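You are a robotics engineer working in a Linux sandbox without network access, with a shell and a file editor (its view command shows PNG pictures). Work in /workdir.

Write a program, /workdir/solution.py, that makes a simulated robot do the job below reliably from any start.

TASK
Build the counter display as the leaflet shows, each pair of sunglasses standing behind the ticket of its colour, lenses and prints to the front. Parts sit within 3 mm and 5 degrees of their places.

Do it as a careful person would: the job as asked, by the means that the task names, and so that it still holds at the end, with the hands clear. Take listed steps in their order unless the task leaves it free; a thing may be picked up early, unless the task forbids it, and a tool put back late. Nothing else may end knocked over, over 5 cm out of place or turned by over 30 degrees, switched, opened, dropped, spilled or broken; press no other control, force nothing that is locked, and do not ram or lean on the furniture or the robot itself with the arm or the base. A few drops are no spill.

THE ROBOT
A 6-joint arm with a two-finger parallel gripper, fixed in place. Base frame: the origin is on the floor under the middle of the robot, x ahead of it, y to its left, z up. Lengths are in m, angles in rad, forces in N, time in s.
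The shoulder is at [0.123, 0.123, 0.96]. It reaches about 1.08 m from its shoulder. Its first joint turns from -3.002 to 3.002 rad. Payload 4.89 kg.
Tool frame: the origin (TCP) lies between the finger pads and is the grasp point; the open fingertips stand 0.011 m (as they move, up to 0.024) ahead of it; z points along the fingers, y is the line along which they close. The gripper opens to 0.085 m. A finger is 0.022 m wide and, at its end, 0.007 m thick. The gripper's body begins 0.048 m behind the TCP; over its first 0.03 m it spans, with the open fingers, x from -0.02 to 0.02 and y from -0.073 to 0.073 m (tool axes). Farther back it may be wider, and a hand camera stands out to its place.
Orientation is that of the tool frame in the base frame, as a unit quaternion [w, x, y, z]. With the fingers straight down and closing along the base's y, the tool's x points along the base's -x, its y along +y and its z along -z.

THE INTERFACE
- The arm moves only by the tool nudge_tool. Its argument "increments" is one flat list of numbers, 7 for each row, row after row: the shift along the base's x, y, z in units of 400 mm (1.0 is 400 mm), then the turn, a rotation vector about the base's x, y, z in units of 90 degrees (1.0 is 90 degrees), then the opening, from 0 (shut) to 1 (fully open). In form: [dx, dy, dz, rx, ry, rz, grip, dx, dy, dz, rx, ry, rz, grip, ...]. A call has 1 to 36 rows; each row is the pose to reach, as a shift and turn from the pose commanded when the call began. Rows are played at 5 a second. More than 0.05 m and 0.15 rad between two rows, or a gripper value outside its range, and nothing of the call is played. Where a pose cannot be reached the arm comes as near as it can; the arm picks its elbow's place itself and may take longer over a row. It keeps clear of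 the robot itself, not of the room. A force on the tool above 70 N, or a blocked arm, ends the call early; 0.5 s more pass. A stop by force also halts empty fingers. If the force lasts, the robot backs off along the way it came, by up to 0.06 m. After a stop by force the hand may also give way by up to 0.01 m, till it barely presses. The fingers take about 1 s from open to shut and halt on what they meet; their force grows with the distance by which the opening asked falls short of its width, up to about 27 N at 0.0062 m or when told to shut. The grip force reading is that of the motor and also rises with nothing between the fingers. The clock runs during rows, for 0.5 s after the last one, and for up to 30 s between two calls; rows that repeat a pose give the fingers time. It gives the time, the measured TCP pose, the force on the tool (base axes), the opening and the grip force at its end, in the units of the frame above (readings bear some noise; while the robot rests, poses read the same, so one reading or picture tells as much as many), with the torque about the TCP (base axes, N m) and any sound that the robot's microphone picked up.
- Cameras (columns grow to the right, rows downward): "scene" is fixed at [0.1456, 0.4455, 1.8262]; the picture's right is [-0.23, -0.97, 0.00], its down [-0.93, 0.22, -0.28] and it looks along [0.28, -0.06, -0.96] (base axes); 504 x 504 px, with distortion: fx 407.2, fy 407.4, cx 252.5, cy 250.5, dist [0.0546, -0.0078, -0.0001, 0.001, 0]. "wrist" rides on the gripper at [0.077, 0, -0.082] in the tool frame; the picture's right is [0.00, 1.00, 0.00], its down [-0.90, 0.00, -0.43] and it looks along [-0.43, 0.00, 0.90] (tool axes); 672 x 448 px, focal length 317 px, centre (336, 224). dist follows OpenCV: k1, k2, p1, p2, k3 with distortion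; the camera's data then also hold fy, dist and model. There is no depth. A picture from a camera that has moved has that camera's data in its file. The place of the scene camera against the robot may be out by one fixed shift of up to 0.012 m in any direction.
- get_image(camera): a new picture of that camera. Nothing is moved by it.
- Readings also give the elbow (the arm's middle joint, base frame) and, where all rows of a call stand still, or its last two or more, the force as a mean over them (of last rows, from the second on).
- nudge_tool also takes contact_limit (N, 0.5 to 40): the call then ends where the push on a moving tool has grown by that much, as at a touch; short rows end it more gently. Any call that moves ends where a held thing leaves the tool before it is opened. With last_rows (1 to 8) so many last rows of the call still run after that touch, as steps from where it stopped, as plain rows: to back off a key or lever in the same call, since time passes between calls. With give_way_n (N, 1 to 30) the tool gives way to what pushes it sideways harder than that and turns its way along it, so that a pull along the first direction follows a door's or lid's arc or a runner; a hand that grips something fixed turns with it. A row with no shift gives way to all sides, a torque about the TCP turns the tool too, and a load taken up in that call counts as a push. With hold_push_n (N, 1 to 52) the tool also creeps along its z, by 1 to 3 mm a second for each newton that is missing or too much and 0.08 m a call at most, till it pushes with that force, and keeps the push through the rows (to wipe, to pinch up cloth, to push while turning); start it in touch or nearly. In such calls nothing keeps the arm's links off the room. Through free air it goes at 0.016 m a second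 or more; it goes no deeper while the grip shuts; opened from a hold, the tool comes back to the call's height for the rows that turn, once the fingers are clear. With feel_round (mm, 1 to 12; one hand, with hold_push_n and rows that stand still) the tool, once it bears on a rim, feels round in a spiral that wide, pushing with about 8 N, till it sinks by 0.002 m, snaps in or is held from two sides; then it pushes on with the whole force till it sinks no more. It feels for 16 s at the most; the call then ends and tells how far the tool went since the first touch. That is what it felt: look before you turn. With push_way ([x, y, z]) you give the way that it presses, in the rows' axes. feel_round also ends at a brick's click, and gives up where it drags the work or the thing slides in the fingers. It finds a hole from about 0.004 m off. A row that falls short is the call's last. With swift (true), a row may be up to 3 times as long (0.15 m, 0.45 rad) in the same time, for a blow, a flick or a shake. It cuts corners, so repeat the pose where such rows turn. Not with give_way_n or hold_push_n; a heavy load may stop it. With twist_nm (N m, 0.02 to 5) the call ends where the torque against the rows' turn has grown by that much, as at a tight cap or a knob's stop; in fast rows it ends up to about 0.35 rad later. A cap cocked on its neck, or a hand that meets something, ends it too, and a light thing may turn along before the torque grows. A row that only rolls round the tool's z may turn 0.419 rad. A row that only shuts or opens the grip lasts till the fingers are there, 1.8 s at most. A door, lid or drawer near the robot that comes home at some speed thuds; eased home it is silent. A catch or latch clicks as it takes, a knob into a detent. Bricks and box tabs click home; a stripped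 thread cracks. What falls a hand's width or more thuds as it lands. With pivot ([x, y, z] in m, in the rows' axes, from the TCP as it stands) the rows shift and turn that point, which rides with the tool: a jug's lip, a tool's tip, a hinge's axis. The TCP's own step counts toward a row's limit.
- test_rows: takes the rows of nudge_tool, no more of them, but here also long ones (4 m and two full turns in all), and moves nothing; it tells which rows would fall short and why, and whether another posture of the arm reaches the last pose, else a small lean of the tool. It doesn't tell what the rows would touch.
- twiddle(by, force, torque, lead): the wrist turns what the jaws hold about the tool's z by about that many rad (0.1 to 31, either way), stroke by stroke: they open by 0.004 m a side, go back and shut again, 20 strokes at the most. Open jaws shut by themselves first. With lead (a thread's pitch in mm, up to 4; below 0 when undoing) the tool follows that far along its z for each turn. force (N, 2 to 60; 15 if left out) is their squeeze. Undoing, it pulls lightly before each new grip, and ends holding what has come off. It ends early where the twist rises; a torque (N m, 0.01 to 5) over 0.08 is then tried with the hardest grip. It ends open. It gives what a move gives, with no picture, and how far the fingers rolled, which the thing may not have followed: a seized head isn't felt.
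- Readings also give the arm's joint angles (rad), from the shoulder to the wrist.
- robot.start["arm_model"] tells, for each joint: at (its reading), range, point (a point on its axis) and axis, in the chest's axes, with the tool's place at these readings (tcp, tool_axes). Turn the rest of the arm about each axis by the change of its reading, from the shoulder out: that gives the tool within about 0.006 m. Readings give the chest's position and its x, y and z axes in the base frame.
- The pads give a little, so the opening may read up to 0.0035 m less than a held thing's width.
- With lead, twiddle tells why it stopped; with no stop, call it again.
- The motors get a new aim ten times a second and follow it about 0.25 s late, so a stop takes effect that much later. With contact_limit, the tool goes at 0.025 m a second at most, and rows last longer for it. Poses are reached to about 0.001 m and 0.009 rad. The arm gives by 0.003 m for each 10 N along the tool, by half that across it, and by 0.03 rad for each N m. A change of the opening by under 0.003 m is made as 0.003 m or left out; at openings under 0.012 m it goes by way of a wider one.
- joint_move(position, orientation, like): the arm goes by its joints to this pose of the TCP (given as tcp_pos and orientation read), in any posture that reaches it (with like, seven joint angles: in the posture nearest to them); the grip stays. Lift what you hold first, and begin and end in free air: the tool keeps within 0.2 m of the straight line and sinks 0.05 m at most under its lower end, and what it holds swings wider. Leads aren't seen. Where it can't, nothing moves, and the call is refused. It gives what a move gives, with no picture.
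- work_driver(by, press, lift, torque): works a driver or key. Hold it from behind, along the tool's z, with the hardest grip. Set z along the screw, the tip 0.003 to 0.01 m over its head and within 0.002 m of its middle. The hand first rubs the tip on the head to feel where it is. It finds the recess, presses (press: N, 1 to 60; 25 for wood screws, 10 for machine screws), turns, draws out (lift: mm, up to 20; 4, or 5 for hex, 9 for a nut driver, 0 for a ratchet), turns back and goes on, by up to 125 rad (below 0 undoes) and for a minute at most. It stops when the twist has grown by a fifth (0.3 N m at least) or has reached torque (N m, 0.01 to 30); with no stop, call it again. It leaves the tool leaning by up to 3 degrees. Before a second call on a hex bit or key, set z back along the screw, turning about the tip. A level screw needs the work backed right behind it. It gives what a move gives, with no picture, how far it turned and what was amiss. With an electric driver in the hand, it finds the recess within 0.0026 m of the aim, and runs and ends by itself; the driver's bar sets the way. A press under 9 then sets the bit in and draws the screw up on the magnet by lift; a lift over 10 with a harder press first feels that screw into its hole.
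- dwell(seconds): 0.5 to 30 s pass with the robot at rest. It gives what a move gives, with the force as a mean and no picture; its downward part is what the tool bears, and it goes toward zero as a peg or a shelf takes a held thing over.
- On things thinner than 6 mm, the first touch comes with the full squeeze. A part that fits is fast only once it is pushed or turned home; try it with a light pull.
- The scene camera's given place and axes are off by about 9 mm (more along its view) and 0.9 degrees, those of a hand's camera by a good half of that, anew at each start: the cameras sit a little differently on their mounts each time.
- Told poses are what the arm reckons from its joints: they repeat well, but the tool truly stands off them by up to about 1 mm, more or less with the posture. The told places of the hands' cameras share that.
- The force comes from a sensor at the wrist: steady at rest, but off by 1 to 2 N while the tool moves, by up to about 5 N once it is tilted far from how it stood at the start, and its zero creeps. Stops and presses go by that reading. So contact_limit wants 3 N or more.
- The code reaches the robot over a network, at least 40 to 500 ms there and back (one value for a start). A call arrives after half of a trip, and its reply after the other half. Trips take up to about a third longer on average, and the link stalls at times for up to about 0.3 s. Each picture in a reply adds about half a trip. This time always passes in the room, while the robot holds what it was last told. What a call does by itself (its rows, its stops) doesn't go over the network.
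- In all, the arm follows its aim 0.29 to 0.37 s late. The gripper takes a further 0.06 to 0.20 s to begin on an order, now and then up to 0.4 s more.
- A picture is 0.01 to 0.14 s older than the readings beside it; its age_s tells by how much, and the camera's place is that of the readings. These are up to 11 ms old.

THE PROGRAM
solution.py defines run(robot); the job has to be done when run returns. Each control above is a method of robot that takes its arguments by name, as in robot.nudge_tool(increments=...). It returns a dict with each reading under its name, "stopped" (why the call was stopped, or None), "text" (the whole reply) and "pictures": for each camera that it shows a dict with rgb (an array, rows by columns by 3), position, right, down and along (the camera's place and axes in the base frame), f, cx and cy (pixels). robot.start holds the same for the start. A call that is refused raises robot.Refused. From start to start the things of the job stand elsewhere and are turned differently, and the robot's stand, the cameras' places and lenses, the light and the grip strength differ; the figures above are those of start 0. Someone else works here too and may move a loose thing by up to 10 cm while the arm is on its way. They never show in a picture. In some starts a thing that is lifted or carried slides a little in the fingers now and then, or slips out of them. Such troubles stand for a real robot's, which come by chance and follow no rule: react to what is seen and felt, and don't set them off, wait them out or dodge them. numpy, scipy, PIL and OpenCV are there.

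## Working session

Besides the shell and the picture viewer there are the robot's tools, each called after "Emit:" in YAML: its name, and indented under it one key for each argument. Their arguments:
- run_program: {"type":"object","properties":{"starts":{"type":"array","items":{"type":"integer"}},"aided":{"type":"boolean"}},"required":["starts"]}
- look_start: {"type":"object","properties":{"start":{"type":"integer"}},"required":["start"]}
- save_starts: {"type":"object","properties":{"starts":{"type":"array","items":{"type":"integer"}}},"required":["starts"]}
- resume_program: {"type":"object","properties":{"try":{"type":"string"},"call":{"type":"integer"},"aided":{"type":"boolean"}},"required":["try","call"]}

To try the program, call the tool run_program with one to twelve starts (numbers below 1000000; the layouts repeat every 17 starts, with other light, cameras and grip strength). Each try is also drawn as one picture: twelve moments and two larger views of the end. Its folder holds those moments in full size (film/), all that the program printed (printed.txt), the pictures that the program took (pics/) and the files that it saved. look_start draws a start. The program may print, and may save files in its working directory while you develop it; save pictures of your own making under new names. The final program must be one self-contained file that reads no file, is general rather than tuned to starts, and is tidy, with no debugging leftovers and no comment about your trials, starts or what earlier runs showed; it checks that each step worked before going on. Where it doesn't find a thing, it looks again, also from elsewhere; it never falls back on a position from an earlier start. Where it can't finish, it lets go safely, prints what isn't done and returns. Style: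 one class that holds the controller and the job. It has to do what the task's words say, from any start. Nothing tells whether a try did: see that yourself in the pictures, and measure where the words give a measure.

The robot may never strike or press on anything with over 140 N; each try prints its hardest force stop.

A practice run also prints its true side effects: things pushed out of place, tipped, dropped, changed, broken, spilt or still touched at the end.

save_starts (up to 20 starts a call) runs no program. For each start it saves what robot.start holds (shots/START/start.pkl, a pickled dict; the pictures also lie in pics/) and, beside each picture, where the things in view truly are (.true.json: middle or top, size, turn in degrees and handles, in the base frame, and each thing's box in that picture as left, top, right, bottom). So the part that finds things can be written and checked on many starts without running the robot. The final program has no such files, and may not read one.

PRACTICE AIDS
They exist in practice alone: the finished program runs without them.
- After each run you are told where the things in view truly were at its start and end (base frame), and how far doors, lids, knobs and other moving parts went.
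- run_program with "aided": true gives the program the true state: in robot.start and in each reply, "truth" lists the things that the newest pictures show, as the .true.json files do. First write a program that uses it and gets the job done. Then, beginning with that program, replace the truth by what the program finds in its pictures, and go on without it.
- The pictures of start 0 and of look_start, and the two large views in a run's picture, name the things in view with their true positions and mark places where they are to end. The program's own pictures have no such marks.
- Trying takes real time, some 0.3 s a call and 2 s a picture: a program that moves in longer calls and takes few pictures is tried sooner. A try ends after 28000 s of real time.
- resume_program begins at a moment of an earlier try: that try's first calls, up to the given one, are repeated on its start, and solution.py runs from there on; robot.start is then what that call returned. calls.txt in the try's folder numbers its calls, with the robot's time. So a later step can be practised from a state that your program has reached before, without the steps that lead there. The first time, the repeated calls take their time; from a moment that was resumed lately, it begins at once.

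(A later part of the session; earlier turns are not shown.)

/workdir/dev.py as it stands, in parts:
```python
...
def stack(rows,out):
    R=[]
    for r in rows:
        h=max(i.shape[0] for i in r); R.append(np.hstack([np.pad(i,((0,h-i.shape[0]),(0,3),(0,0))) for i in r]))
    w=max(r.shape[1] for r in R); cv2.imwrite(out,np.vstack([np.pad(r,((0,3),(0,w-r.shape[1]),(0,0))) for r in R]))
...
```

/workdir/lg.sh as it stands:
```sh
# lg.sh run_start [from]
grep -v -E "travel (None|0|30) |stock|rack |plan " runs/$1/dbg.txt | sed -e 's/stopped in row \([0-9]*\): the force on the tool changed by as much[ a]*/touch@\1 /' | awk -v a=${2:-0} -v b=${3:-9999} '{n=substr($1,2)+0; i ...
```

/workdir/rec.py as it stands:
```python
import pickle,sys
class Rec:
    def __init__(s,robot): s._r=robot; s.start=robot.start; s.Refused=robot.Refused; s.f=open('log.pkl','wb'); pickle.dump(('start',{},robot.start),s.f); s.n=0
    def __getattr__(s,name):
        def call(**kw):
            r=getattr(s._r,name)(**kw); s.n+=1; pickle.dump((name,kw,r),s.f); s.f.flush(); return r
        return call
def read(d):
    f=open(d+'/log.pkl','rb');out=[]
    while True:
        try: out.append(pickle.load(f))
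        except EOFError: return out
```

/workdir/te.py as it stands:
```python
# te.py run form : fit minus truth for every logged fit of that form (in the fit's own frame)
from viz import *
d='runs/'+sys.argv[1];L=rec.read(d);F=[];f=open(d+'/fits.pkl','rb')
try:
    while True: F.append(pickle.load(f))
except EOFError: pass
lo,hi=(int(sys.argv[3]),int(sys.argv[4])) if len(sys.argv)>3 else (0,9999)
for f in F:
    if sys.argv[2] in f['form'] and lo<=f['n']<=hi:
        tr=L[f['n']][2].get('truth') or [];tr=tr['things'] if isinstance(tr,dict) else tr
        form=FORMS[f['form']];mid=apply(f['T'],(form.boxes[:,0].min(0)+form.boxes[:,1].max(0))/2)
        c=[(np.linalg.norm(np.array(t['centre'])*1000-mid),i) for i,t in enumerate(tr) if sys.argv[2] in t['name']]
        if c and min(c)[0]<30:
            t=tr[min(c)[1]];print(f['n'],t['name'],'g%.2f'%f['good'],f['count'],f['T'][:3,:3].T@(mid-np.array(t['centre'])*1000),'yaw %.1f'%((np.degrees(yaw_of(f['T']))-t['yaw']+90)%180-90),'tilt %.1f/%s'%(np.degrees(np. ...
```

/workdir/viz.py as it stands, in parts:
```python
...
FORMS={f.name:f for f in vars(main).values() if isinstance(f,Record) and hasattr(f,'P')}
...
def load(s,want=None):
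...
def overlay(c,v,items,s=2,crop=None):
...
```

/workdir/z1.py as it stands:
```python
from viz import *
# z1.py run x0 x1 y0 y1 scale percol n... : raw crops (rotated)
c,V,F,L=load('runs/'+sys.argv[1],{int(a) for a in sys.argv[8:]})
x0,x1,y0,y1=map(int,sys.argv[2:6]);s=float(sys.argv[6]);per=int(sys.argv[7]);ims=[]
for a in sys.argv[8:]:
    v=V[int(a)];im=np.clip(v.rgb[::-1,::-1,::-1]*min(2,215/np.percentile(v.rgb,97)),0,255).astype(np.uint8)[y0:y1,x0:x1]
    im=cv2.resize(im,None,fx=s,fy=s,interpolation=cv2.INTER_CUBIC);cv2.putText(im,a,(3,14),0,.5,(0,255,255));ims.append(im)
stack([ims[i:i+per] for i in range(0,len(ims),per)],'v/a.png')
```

```bash
cd /workdir && python3 sm.py 018 | cut -c1-400 | head -70
```

```text
== 018_start34 Not done: ticket
  #81 mirror ins -0 | #106 placed mirror 496 (0.83 0.57 [-1.11 -0.15 -0.27] [-0.05 0.21 -0.14]) (0.83 0.70 [2.57 -1.04 -2.52] [-0.86 -1.37 -0.21])
  #182 short post ins 15 2 | 
  #220 short post ins  | #224 SETBACK the short post is no longer where it was
  #224 short post ins 15 15 15 17 | #226 moved? short post None 0.38 186 () | #290 slidJ x0.0 z-0.6 r-3 g0.97 | #290 SETBACK the short post did not go into its seat
  #411 ticket blue ins 6 7 | #433 sank -0.50 0.25 6.00 | #436 slid x0.3 z4.0 r0 g0.85 | #450 sank 2.50 0.20 6.40 | #455 placed ticket 283 (0.00 0.00 [-1.31 -0.55 -0.59] [0.33 -0.00 -0.80]) (0.95 0.52 [0.09 -1.83 -2.45] [9.26 -2.01 -0.69])
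  #455 ticket yellow ins 6 6 | #457 moved? ticket rack None 0.24 246 (7.09) | #478 sank 0.00 0.25 6.00 | #481 slid x0.3 z4.8 r0 g0.94 | #495 sank -1.00 0.26 6.00 | #497 SETBACK the ticket left the fingers
  #497 ticket yellow ins  | #504 NOTE recover ((0.00 0.00 True [-81.3 -174.3 0.43] 26.1) (0.00 0.00 True [-89.8 -192.5 -2.49] 52.0) (0.00 0.00 True [-89.7 -192.7 1.37] 51.9)) | #504 SETBACK the ticket was not found again
  #504 ticket yellow ins  | #511 NOTE recover ((0.00 0.00 True [-81.3 -174.4 0.42] 26.5) (0.00 0.00 True [-89.5 -192.9 -2.53] 51.7) (0.00 0.00 True [-89.6 -192.9 1.60] 51.2)) | #511 SETBACK the ticket was not found again
  #511 ticket yellow ins  | #518 NOTE recover ((0.00 0.00 True [-81.1 -174.3 0.46] 25.7) (0.00 0.00 True [-89.8 -192.7 -2.62] 51.4) (0.00 0.00 True [-89.7 -192.7 1.43] 50.2)) | #518 SETBACK the ticket was not found again
  #518 ticket pink ins 7 | #542 sank 3.50 0.27 6.00
  #548 ticket green ins 6 6 6 7 6 6 7 7 6 | #572 sank 1.00 0.20 6.00 | #587 sank -2.00 0.17 6.00 | #594 sank 0.50 0.27 6.40 | #604 sank -2.00 0.25 5.60 | #614 sank 0.00 0.23 6.40 | #622 sank 1.00 0.19 6.00 | #636 sank -1.50 0.29 6.00 | #643 sank -1.00 0.25 6.00 | #653 sank 4.01 0.23 6.00
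  truth n=15 bad=0 
== 018_start35 Not done: ticket | Not done: ticket | Not done: ticket
   ins  | #35 draw 29.4 10 -1
  #88 mirror ins 150 150 -0 | #131 placed mirror 477 (0.75 0.66 [-0.23 -0.11 -0.52] [0.12 0.06 -0.08]) (0.74 0.71 [0.94 0.58 -3.48] [0.19 -0.12 0.48])
  #208 short post ins -1 | #222 slid x0.0 z1.0 r-0 g0.98
  #328 cradle ins -0 | #330 draw 98 30 -1
  #358 ticket blue ins 6 7 | #379 sank -1.00 0.26 5.70 | #382 slid x-0.3 z4.6 r0 g0.89 | #395 sank 0.50 0.25 6.10 | #397 SETBACK the ticket left the fingers
  #397 ticket blue ins  | #404 NOTE recover ((0.00 0.00 True [176.4 -115.8 0.38] 24.2) (0.00 0.00 True [171.5 -135.2 -3.00] 50.6) (0.00 0.00 True [171.6 -135.3 0.90] 49.7)) | #404 SETBACK the ticket was not found again
  #404 ticket blue ins  | #411 NOTE recover ((0.00 0.00 True [176.4 -115.8 0.43] 26.5) (0.00 0.00 True [171.3 -135.4 -2.28] 52.2) (0.00 0.00 True [171.3 -135.3 1.75] 52.2)) | #411 SETBACK the ticket was not found again
  #411 ticket blue ins  | #418 NOTE recover ((0.00 0.00 True [176.4 -115.8 0.51] 26.7) (0.00 0.00 True [171.2 -135.3 -2.16] 52.1) (0.00 0.00 True [171.2 -135.2 1.90] 52.7)) | #418 SETBACK the ticket was not found again
  #418 ticket yellow ins 6 6 | #439 sank 0.50 0.24 5.70 | #442 slid x-0.1 z4.8 r0 g0.94 | #455 sank 0.50 0.24 6.10 | #457 SETBACK the ticket left the fingers
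  #457 ticket yellow ins  | #464 NOTE recover ((0.00 0.00 True [-56.1 -131.4 0.41] 25.7) (0.00 0.00 True [-60.7 -151.0 -2.70] 52.1) (0.00 0.00 True [-60.6 -151.1 1.34] 50.4)) | #464 SETBACK the ticket was not found again
  #464 ticket yellow ins  | #471 NOTE recover ((0.00 0.00 True [-56.5 -131.5 0.43] 25.0) (0.00 0.00 True [-61.3 -151.0 -2.86] 50.2) (0.00 0.00 True [-61.3 -151.1 1.24] 50.3)) | #471 SETBACK the ticket was not found again
  #471 ticket yellow ins  | #478 NOTE recover ((0.00 0.00 True [-56.1 -131.5 0.43] 26.7) (0.00 0.00 True [-60.5 -151.5 -2.28] 53.8) (0.00 0.00 True [-60.3 -150.6 1.35] 50.1)) | #478 SETBACK the ticket was not found again
  #478 ticket pink ins  | #484 SETBACK no print was seen on the ticket
  #484 ticket pink ins 6 7 | #508 sank 0.50 0.28 6.10 | #511 slid x0.0 z6.2 r-0 g0.93 | #524 sank 2.50 0.30 6.10
  #530 ticket green ins  | #536 SETBACK no print was seen on the ticket
  #536 ticket green ins  | #542 SETBACK no print was seen on the ticket
  #542 ticket green ins  | #548 SETBACK no print was seen on the ticket
  #548 ticket green ins  | #554 SETBACK no print was seen on the ticket
  truth n=15 bad=2 yellow sunglasses [ 1. -3.  0.] yaw0 tilt2; green ticket [ 66. -99. -52.] yaw12 tilt11
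== 018_start36  swing, 0)) @ inv(pads) @ anchor, [plain], |                                     (1 * free, 0, 3, 0, 0.075 * free, 0), (1, 1, 1, 1, 1.2 * step, 1), (), pads, probes)[0], free) |                  for slide in slides for swing in swings), key=lambda t: t.worth) | ValueError: max() iterable argument is empty
   ins  | #35 draw 45.3 10 -1
  #43 upright ins 0 | #45 moved? short post None 0.40 178 ()
  #116 header ins 4 -1 | #145 slidJ x-0.6 z5.4 r1 g0.99
  #162 tall post ins -0 | #164 moved? short post None 0.45 178 (1.68)
  #185 tall post ins 1 | #187 moved? short post None 0.43 184 (1.30) | #199 slid x-0.0 z1.5 r-0 g0.95
  #279 cradle ins 1 | #289 slid x1.0 z-0.0 r-1 g0.83 | #291 slid x-0.3 z1.3 r4 g0.93
  #323 cradle ins 0 | #335 slid x-0.7 z-0.0 r3 g0.87
  #346 ticket blue ins 6 7 | #370 sank -0.50 0.21 5.90 | #373 slid x0.0 z3.9 r0 g0.72 | #385 sank 0.50 0.25 5.90 | #387 SETBACK the ticket left the fingers
  #387 ticket blue ins  | #394 NOTE recover ((0.00 0.00 True [70.7 -137.1 0.43] 26.7) (0.00 0.00 True [63.3 -155.7 -2.20] 52.4) (0.00 0.00 True [63.2 -156.0 1.68] 51.3)) | #394 SETBACK the ticket was not found again
  #394 ticket blue ins  | #401 NOTE recover ((0.00 0.00 True [69.7 -137.1 0.41] 26.3) (0.00 0.00 True [62.2 -155.9 -2.45] 52.9) (0.00 0.00 True [62.2 -155.9 1.48] 50.5)) | #401 SETBACK the ticket was not found again
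  #401 ticket blue ins  | #408 NOTE recover ((0.00 0.00 True [71.3 -137.0 0.40] 26.0) (0.00 0.00 True [63.8 -155.8 -2.65] 51.4) (0.00 0.00 True [63.6 -155.6 1.57] 51.7)) | #408 SETBACK the ticket was not found again
  #408 ticket yellow ins 6 8 8 8 | #432 sank -2.00 0.25 5.90 | #435 slid x0.3 z2.9 r0 g0.91 | #448 sank -0.00 0.16 5.90 | #455 sank -1.00 0.14 5.90 | #464 sank 1.00 0.20 5.90 | #466 SETBACK the ticket left the fingers
  #466 ticket yellow ins  | #473 NOTE recover ((0.00 0.00 True [-160.8 -140.5 0.38] 25.7) (0.00 0.00 True [-168.4 -159.4 -2.64] 50.4) (0.00 0.00 True [-168.4 -159.4 1.32] 50.5)) | #473 SETBACK the ticket was not found again
  #473 ticket yellow ins  | #480 NOTE recover ((0.00 0.00 True [-160.8 -140.5 0.42] 25.8) (0.00 0.00 True [-168.4 -159.5 -2.54] 50.4) (0.00 0.00 True [-168.4 -159.4 1.39] 50.6)) | #480 SETBACK the ticket was not found again
  #480 ticket yellow ins  | #487 NOTE recover ((0.00 0.00 True [-160.8 -140.5 0.45] 25.8) (0.00 0.00 True [-168.4 -159.3 -2.67] 50.6) (0.00 0.00 True [-168.4 -159.3 1.30] 50.9)) | #487 SETBACK the ticket was not found again
  #487 ticket pink ins 6 6 | #508 sank 0.00 0.25 5.90 | #511 slid x-0.1 z5.4 r0 g0.93
  #528 ticket green ins 6 | #549 sank 0.50 0.25 5.90 | #552 slid x0.1 z5.8 r-0 g0.77
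  truth n=15 bad=4 blue sunglasses [187.  31. -58.] yaw-8 tilt0; yellow sunglasses [ 199.   79. -108.] yaw-11 tilt0; pink sunglasses [ 159. -185.  -58.] yaw-35 tilt0
== 018_start37  swing, 0)) @ inv(pads) @ anchor, [plain], |                                     (1 * free, 0, 3, 0, 0.075 * free, 0), (1, 1, 1, 1, 1.2 * step, 1), (), pads, probes)[0], free) |                  for slide in slides for swing in swings), key=lambda t: t.worth) | ValueError: max() iterable argument is empty
  #84 mirror ins 1 | #109 placed mirror 512 (0.86 0.60 [0.15 -0.51 -0.04] [-0.10 0.10 0.11]) (0.74 0.66 [-7.13 1.46 -5.72] [1.00 -0.92 -0.92])
  #109 header ins  | #115 SETBACK no print was seen on the header
  #115 header ins  | #121 SETBACK no print was seen on the header
  #121 header ins  | #127 SETBACK no print was seen on the header
  #127 header ins  | #133 SETBACK no print was seen on the header
  #205 short post ins 6 5 | #207 moved? short post None 0.37 178 () | #209 moved? short post None 0.42 177 () | #219 slid x0.6 z-0.5 r9 g0.58 | #234 slidJ x2.6 z11.9 r-3 g0.70 | #254 placed short post 194 (0.36 0.35 [-1.65 -1.76 -0.07] [0.13 -0.15 0.05]) (0.42 0.41 [4.76 0.52 -0.70] [4.76 -17.7 -1.34])
  #278 cradle ins -3 | #303 placed cradle 1518 (0.44 0.42 [-2.72 -2.07 -0.14] [0.21 0.11 1.31]) (0.58 0.57 [-5.00 -0.46 -6.93] [1.56 -7.00 1.23])
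  #350 ticket blue ins 6 7 | #374 sank -2.00 0.22 5.90 | #377 slid x-0.1 z4.9 r0 g0.67 | #388 sank -1.00 0.25 5.90 | #390 SETBACK the ticket left the fingers
  #390 ticket blue ins  | #397 NOTE recover ((0.00 0.00 True [100.6 -156.0 0.42] 25.9) (0.00 0.00 True [93.1 -174.7 -2.38] 51.9) (0.00 0.00 True [93.0 -174.9 1.42] 50.9)) | #397 SETBACK the ticket was not found again
  #397 ticket blue ins  | #404 NOTE recover ((0.00 0.00 True [100.7 -155.9 0.42] 24.6) (0.00 0.00 True [93.1 -174.6 -2.98] 49.3) (0.00 0.00 True [93.0 -174.7 0.93] 49.1)) | #404 SETBACK the ticket was not found again
  #404 ticket blue ins  | #411 NOTE recover ((0.00 0.00 True [100.3 -156.0 0.42] 25.6) (0.00 0.00 True [92.7 -174.8 -2.55] 52.0) (0.00 0.00 True [92.7 -174.9 1.35] 50.7)) | #411 SETBACK the ticket was not found again
  #411 ticket yellow ins 6 | #433 sank 0.50 0.17 5.90 | #440 slid x0.1 z9.6 r0 g0.86
  truth n=15 bad=8 display cradle [-6. -0. -6.] yaw2 tilt10; blue sunglasses [234.  29. -58.] yaw-4 tilt0; short post [14.  1.  2.] yaw1 tilt80
```

```bash
cd /workdir && sh lg.sh 018_start35 372 383; python3 z1.py 018_start35 300 372 150 290 3 6 376 379 382 395 439 508; cp v/a.png v/b.png; grep -h lettering runs/018_start37/dbg.txt runs/018_start35/dbg.txt | head -12; python3 - <<'E'
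from viz import *
ims=[]
for r,ns in (('018_start37',(113,115)),('018_start35',(482,484,534))):
    c,V,F,L=load('runs/'+r,set(ns))
    for n in ns:
        f=[f for f in F if f['n']<=n and f['form'] in('header','ticket')][-1]
        ims.append(overlay(c,V[n],[(FORMS[f['form']],f['T'],())],2,25))
stack([ims],'v/a.png')
E
```

```text
#372 held ticket  (0.27 0.94 [-0.20 0.01 -0.62] 0.05) 
#374 held ticket  (0.26 0.94 [-0.20 -0.01 -0.62] 0.05) 
#374 base 0.78 89 [1.06 -0.18 -0.01] -0.12
#374 carrier cradle 0.88 601 [-0.01 1.30 -0.12] [-0.29 -0.13 -0.16]
#376 align [-0.04 0.05 0.79]
#377 insert (0 0) 5.69 [-0.70 -0.50 0.70] [-0.53 0.03 5.68]
#379 sank -1.00 0.26 5.70
#382 held ticket  (0.23 0.86 [0.45 0.33 1.39] -0.01) (0.31 0.89 [-0.29 0.33 4.61] 0.00) SLID
#113 lettering header None 0.01 True
#115 lettering header None 0.03 False
#119 lettering header None 0.01 True
#121 lettering header None 0.04 False
#125 lettering header None 0.01 True
#127 lettering header None 0.03 False
#131 lettering header None 0.01 True
#133 lettering header None 0.04 False
#354 lettering ticket blue 0.11 True
#415 lettering ticket yellow 0.07 True
#135 lettering header None 0.01 True
#137 lettering header None 0.06 FalseTraceback (most recent call last):
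  File "/workdir/z1.py", line 6, in <module>
    v=V[int(a)];im=np.clip(v.rgb[::-1,::-1,::-1]*min(2,215/np.percentile(v.rgb,97)),0,255).astype(np.uint8)[y0:y1,x0:x1]
      ~^^^^^^^^
KeyError: 376
```

View /workdir/v/b.png

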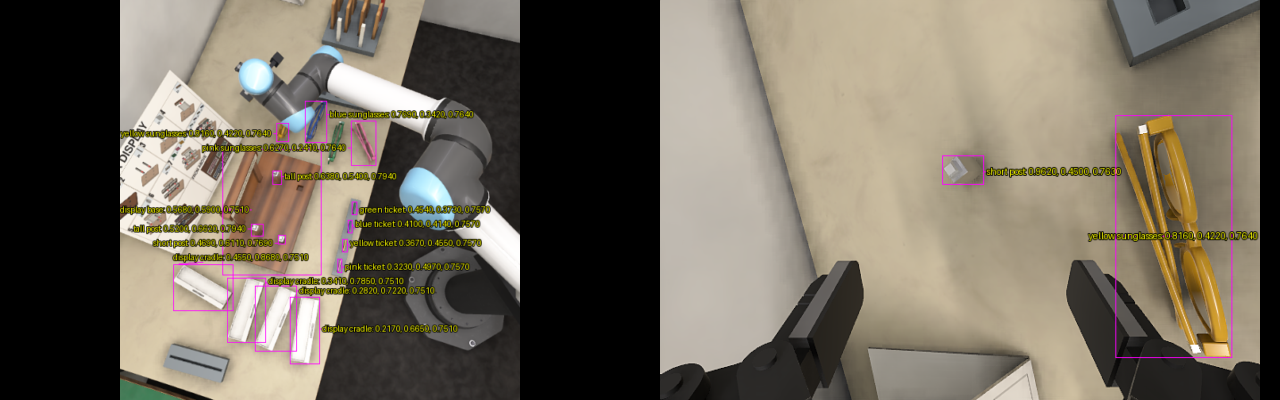

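View /workdir/v/a.png

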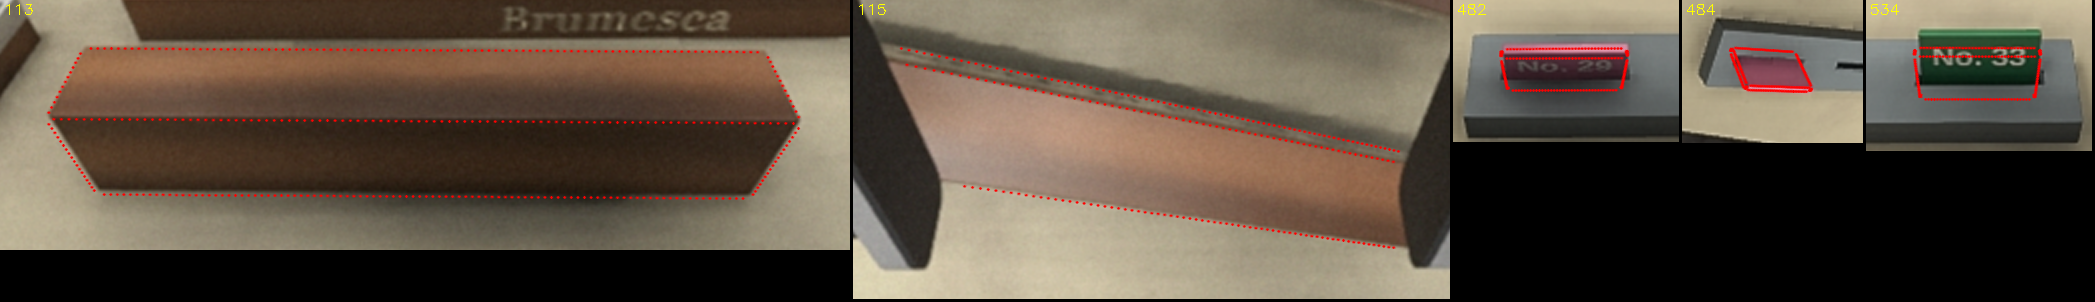

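```bash
cd /workdir && python3 z1.py 018_start35 300 372 150 290 3 6 374 379 382 395 439 508; cp v/a.png v/b.png; python3 viz.py runs/018_start35 3 3 532:ticket 480:ticket 420:ticket
```

```text
(no output)
```

View /workdir/v/b.png

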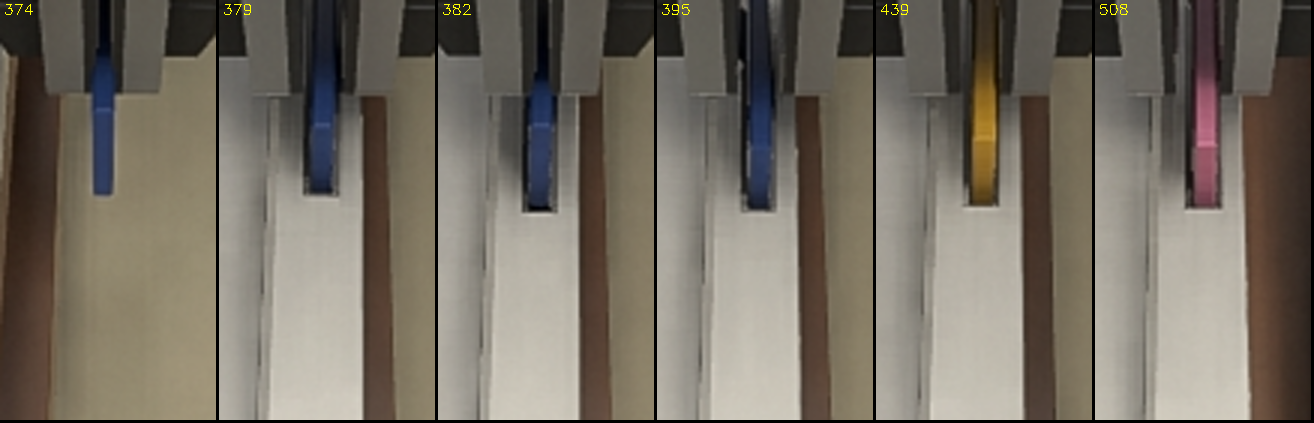

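View /workdir/v/a.png

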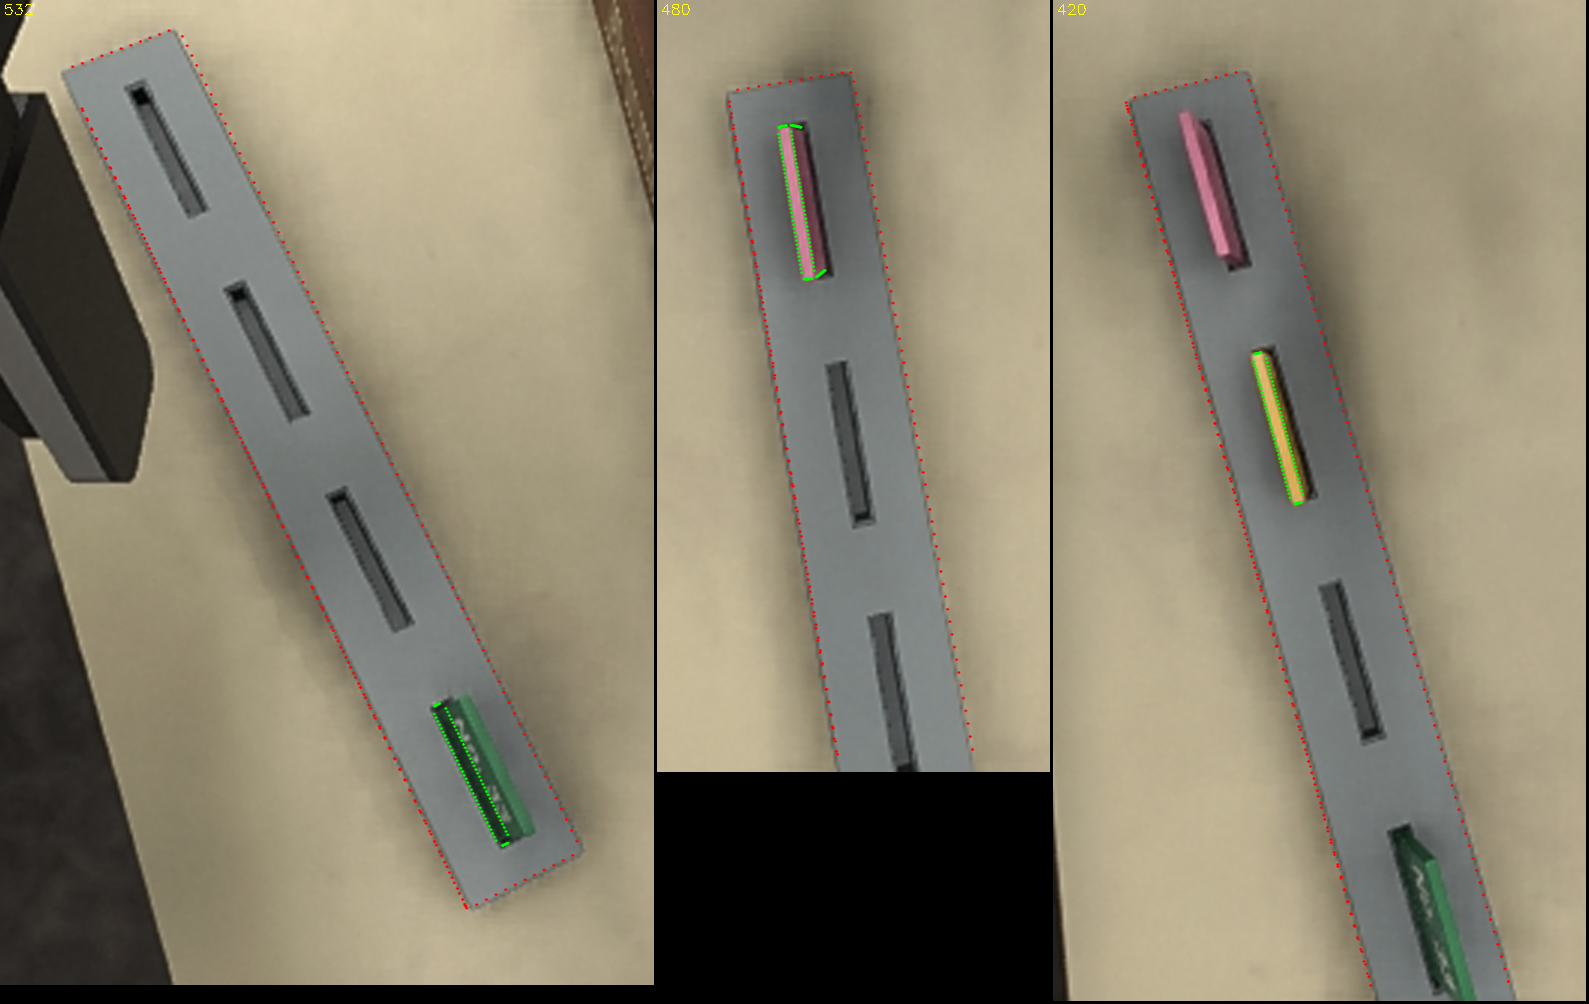

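```bash
cd /workdir && python3 - <<'E'
import rec,numpy as np,glob
for d in ['018_start35','018_start34','018_start37','017_start39','018_start36']:
    L=rec.read('runs/'+d);last={};out=[]
    for n,(a,k,r) in enumerate(L):
        for t in (r.get('truth') or []):
            if 'ticket' in t['name'] and t['centre'][2]<0.76:
                s=(t['centre'][0],t['centre'][1],t['yaw'],t.get('tilt',0))
                if t['name'] in last and (np.hypot(s[0]-last[t['name']][1][0],s[1]-last[t['name']][1][1])>0.0015 or abs(s[3]-last[t['name']][1][3])>2): out.append((t['name'][:4],last[t['name']],(n,s)))
                last[t['name']]=(n,s)
    print(d);[print('  ',o) for o in out[:5]]
E
sh lg.sh 018_start35 358 371; sh lg.sh 018_start34 411 426
```

```text
018_start35
   ('yell', (366, (0.51, 0.36, -38.0, 0)), (367, (0.508, 0.356, -35.0, 8)))
   ('pink', (366, (0.463, 0.397, -38.0, 0)), (367, (0.458, 0.391, -35.0, 12)))
   ('gree', (366, (0.604, 0.286, -38.0, 0)), (367, (0.607, 0.289, -35.0, 9)))
   ('pink', (492, (0.458, 0.391, -35.0, 12)), (493, (0.46, 0.392, -35.0, 6)))
018_start34
   ('blue', (419, (0.368, 0.41, -52.0, 0)), (420, (0.368, 0.409, -48.0, 4)))
   ('yell', (419, (0.331, 0.457, -52.0, 0)), (420, (0.325, 0.452, -46.0, 12)))
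   ('pink', (419, (0.294, 0.504, -52.0, 0)), (420, (0.285, 0.497, -46.0, 0)))
   ('gree', (419, (0.405, 0.363, -52.0, 0)), (420, (0.411, 0.368, -46.0, 12)))
   ('gree', (465, (0.411, 0.368, -46.0, 12)), (466, (0.409, 0.366, -47.0, 0)))
018_start37
017_start39
   ('yell', (377, (0.551, 0.124, -84.0, 0)), (378, (0.552, 0.124, -84.0, 5)))
   ('pink', (377, (0.545, 0.183, -84.0, 0)), (378, (0.549, 0.184, -85.0, 12)))
   ('pink', (402, (0.549, 0.184, -84.0, 12)), (403, (0.546, 0.184, -85.0, 6)))
018_start36
   ('blue', (354, (0.396, 0.455, -38.0, 0)), (355, (0.395, 0.455, -36.0, 3)))
   ('gree', (536, (0.443, 0.419, -38.0, 0)), (537, (0.443, 0.418, -35.0, 3)))
#358 base 0.87 263 [0.34 -0.36 0.21] 0.10
#358 placed cradle 1586 (0.88 0.69 [0.18 0.57 0.09] [-0.09 0.06 -0.14]) (0.89 0.69 [0.18 0.57 0.08] [-0.11 0.07 -0.14])
#358 ===== ticket blue [-85.0 -81.5 57.0]
#362 lettering ticket blue 0.11 True
#362 grasp 7.05 [0.00 0.00 39.4] 0.00 25.0
#364 pregrasp 0.65 146 0.50 [0.31 0.30 0.00] [-0.05 0.01 2.60]
#367 gripped 2.70 3.00 [0.10 -0.40 1.50] [0.62 0.38 0.06]
#368 anchor 0.91 57 [-0.29 0.39 -0.00] -0.01
#370 held ticket  (0.32 0.99 [-0.05 0.00 -0.02] -0.06) 
#411 base 0.72 251 [-0.52 -0.28 0.16] 0.08
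#411 placed cradle 1586 (0.88 0.67 [-0.38 1.13 0.07] [-0.08 0.18 -0.04]) (0.88 0.67 [-0.38 1.13 0.08] [-0.08 0.20 -0.04])
#411 ===== ticket blue [-85.0 -81.5 57.0]
#415 lettering ticket blue 0.13 False
#415 grasp 6.97 [0.00 0.00 39.4] 0.00 25.0
#417 pregrasp 0.70 146 0.58 [-0.85 0.03 0.05] [0.04 -0.06 3.91]
#420 gripped 2.70 3.00 [0.70 0.40 0.60] [0.16 -0.44 -0.24]
#421 anchor 0.98 54 [-0.55 0.44 -0.00] 0.01
#423 held ticket  (0.39 0.98 [-0.13 -0.15 0.22] -0.06) 
#425 held ticket  (0.36 0.92 [-0.13 -0.04 0.00] -0.06) 
```

```bash
cd /workdir && sh lg.sh 018_start37 205 235 | grep -v align; python3 te.py 018_start37 "short post" 205 240; python3 viz.py runs/018_start37 5 6 207:short 211:short 213:short 217:short 219:short 221:short
```

```text
#205 base 0.78 330 [-0.04 -0.14 0.10] -0.03
#205 placed short post 241 (0.87 0.56 [-0.10 -0.35 0.12] [-0.05 -0.03 -0.17]) (0.87 0.57 [-0.09 -0.56 2.07] [2.66 0.04 -0.10])
#205 ===== short post None [85.0 -56.0 6.00]
#205 travel 70 0 30.6 [46.6 60.0]
#207 moved? short post None 0.37 178 ()
#209 moved? short post None 0.42 177 ()
#211 grasp 21.2 [-11.5 0.00 40.3] 48.0 38.0
#213 pregrasp 0.77 102  [-0.66 -0.02 -0.05] [0.00 0.00 -2.26]
#216 gripped 15.8 16.0 [1.80 0.90 -0.90] [1.17 -0.15 0.45]
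#217 anchor 0.54 70 [0.10 0.30 -0.00] -0.01
#219 held short post  (0.24 0.44 [0.08 0.02 -0.01] 0.01) (0.33 0.58 [0.59 -0.07 -0.47] 8.56) SLID
#220 travel 120 0 1.50 [23.0 17.4]
#222 held short post  (0.39 0.50 [0.04 0.05 0.15] -0.01) 
#224 held short post  (0.39 0.56 [0.02 0.03 0.11] -0.00) 
#224 base 0.91 134 [-0.15 -0.79 -0.07] 0.04
#230   move touch@16 [1.44 -0.88 13.7] gap 15.8 F [3.30 -1.30 -1.30] ()
#230 push on 7.68 [2.18 0.31]
#231   move touch@7 [0.30 0.00 13.2] gap 15.8 F [1.70 -0.60 -0.60] ()
#231 push on 7.18 [2.39 0.53]
#232   move touch@8 [-0.40 -0.10 12.5] gap 15.8 F [3.30 -1.10 -0.40] ()
#232 insert (0 0) 6.48 [3.30 -1.10 -0.40] [2.18 0.17 6.61]
#234 held short post J (0.42 0.68 [-0.05 0.08 0.02] 0.02) (0.70 0.70 [2.64 -0.03 11.9] -3.29) SLID
205 short post g0.87 241 [-1.21  0.05 -1.51] yaw -89.8 tilt 0.1/0
205 short post g0.86 245 [-1.2  -0.16  0.46] yaw -89.7 tilt 2.6/0
205 short post g0.87 245 [-1.2  -0.14  0.45] yaw -89.7 tilt 2.7/0
207 short post g0.37 178 [ 1.44 -1.15 -0.95] yaw -24.8 tilt 0.0/0
207 short post g0.31 179 [ 2.36 -1.91 -1.07] yaw -35.0 tilt 0.0/0
209 short post g0.42 177 [-0.14  0.4  -0.97] yaw 1.0 tilt 0.0/0
209 short post g0.42 177 [-0.18  0.28 -1.07] yaw 1.4 tilt 0.0/0
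211 short post g0.66 175 [-1.85  0.25 -0.95] yaw 1.7 tilt 0.0/0
213 short post g0.77 102 [-2.52  0.13 -1.  ] yaw -0.5 tilt 0.0/0
217 short post g0.54 70 [-2.42 -0.02 -1.  ] yaw 0.5 tilt 0.0/0
219 short post g0.58 50 [-0.45  0.22  0.08] yaw 0.5 tilt 8.5/0
222 short post g0.50 50 [-0.5   0.01 -0.47] yaw 0.3 tilt 0.3/9
224 short post g0.56 50 [-0.3  -0.1  -0.26] yaw 0.3 tilt 0.3/9
234 short post g0.70 61 [  1.76   0.3  -11.56] yaw 0.2 tilt 3.3/8
236 short post g0.70 61 [  2.4    0.08 -11.33] yaw 0.2 tilt 3.3/8
238 short post g0.70 61 [  2.11  -0.39 -11.32] yaw 0.2 tilt 0.1/5
240 short post g0.70 61 [  1.5   -0.16 -11.51] yaw -0.4 tilt 0.3/4Traceback (most recent call last):
  File "/workdir/viz.py", line 40, in <module>
    ims=[overlay(c,V[int(a[0])],items(F,int(a[0]),(a[1] or '-') if len(a)>1 else None),s,25 if len(a)>1 else None) for a in specs]
                   ~^^^^^^^^^^^
KeyError: 221
```

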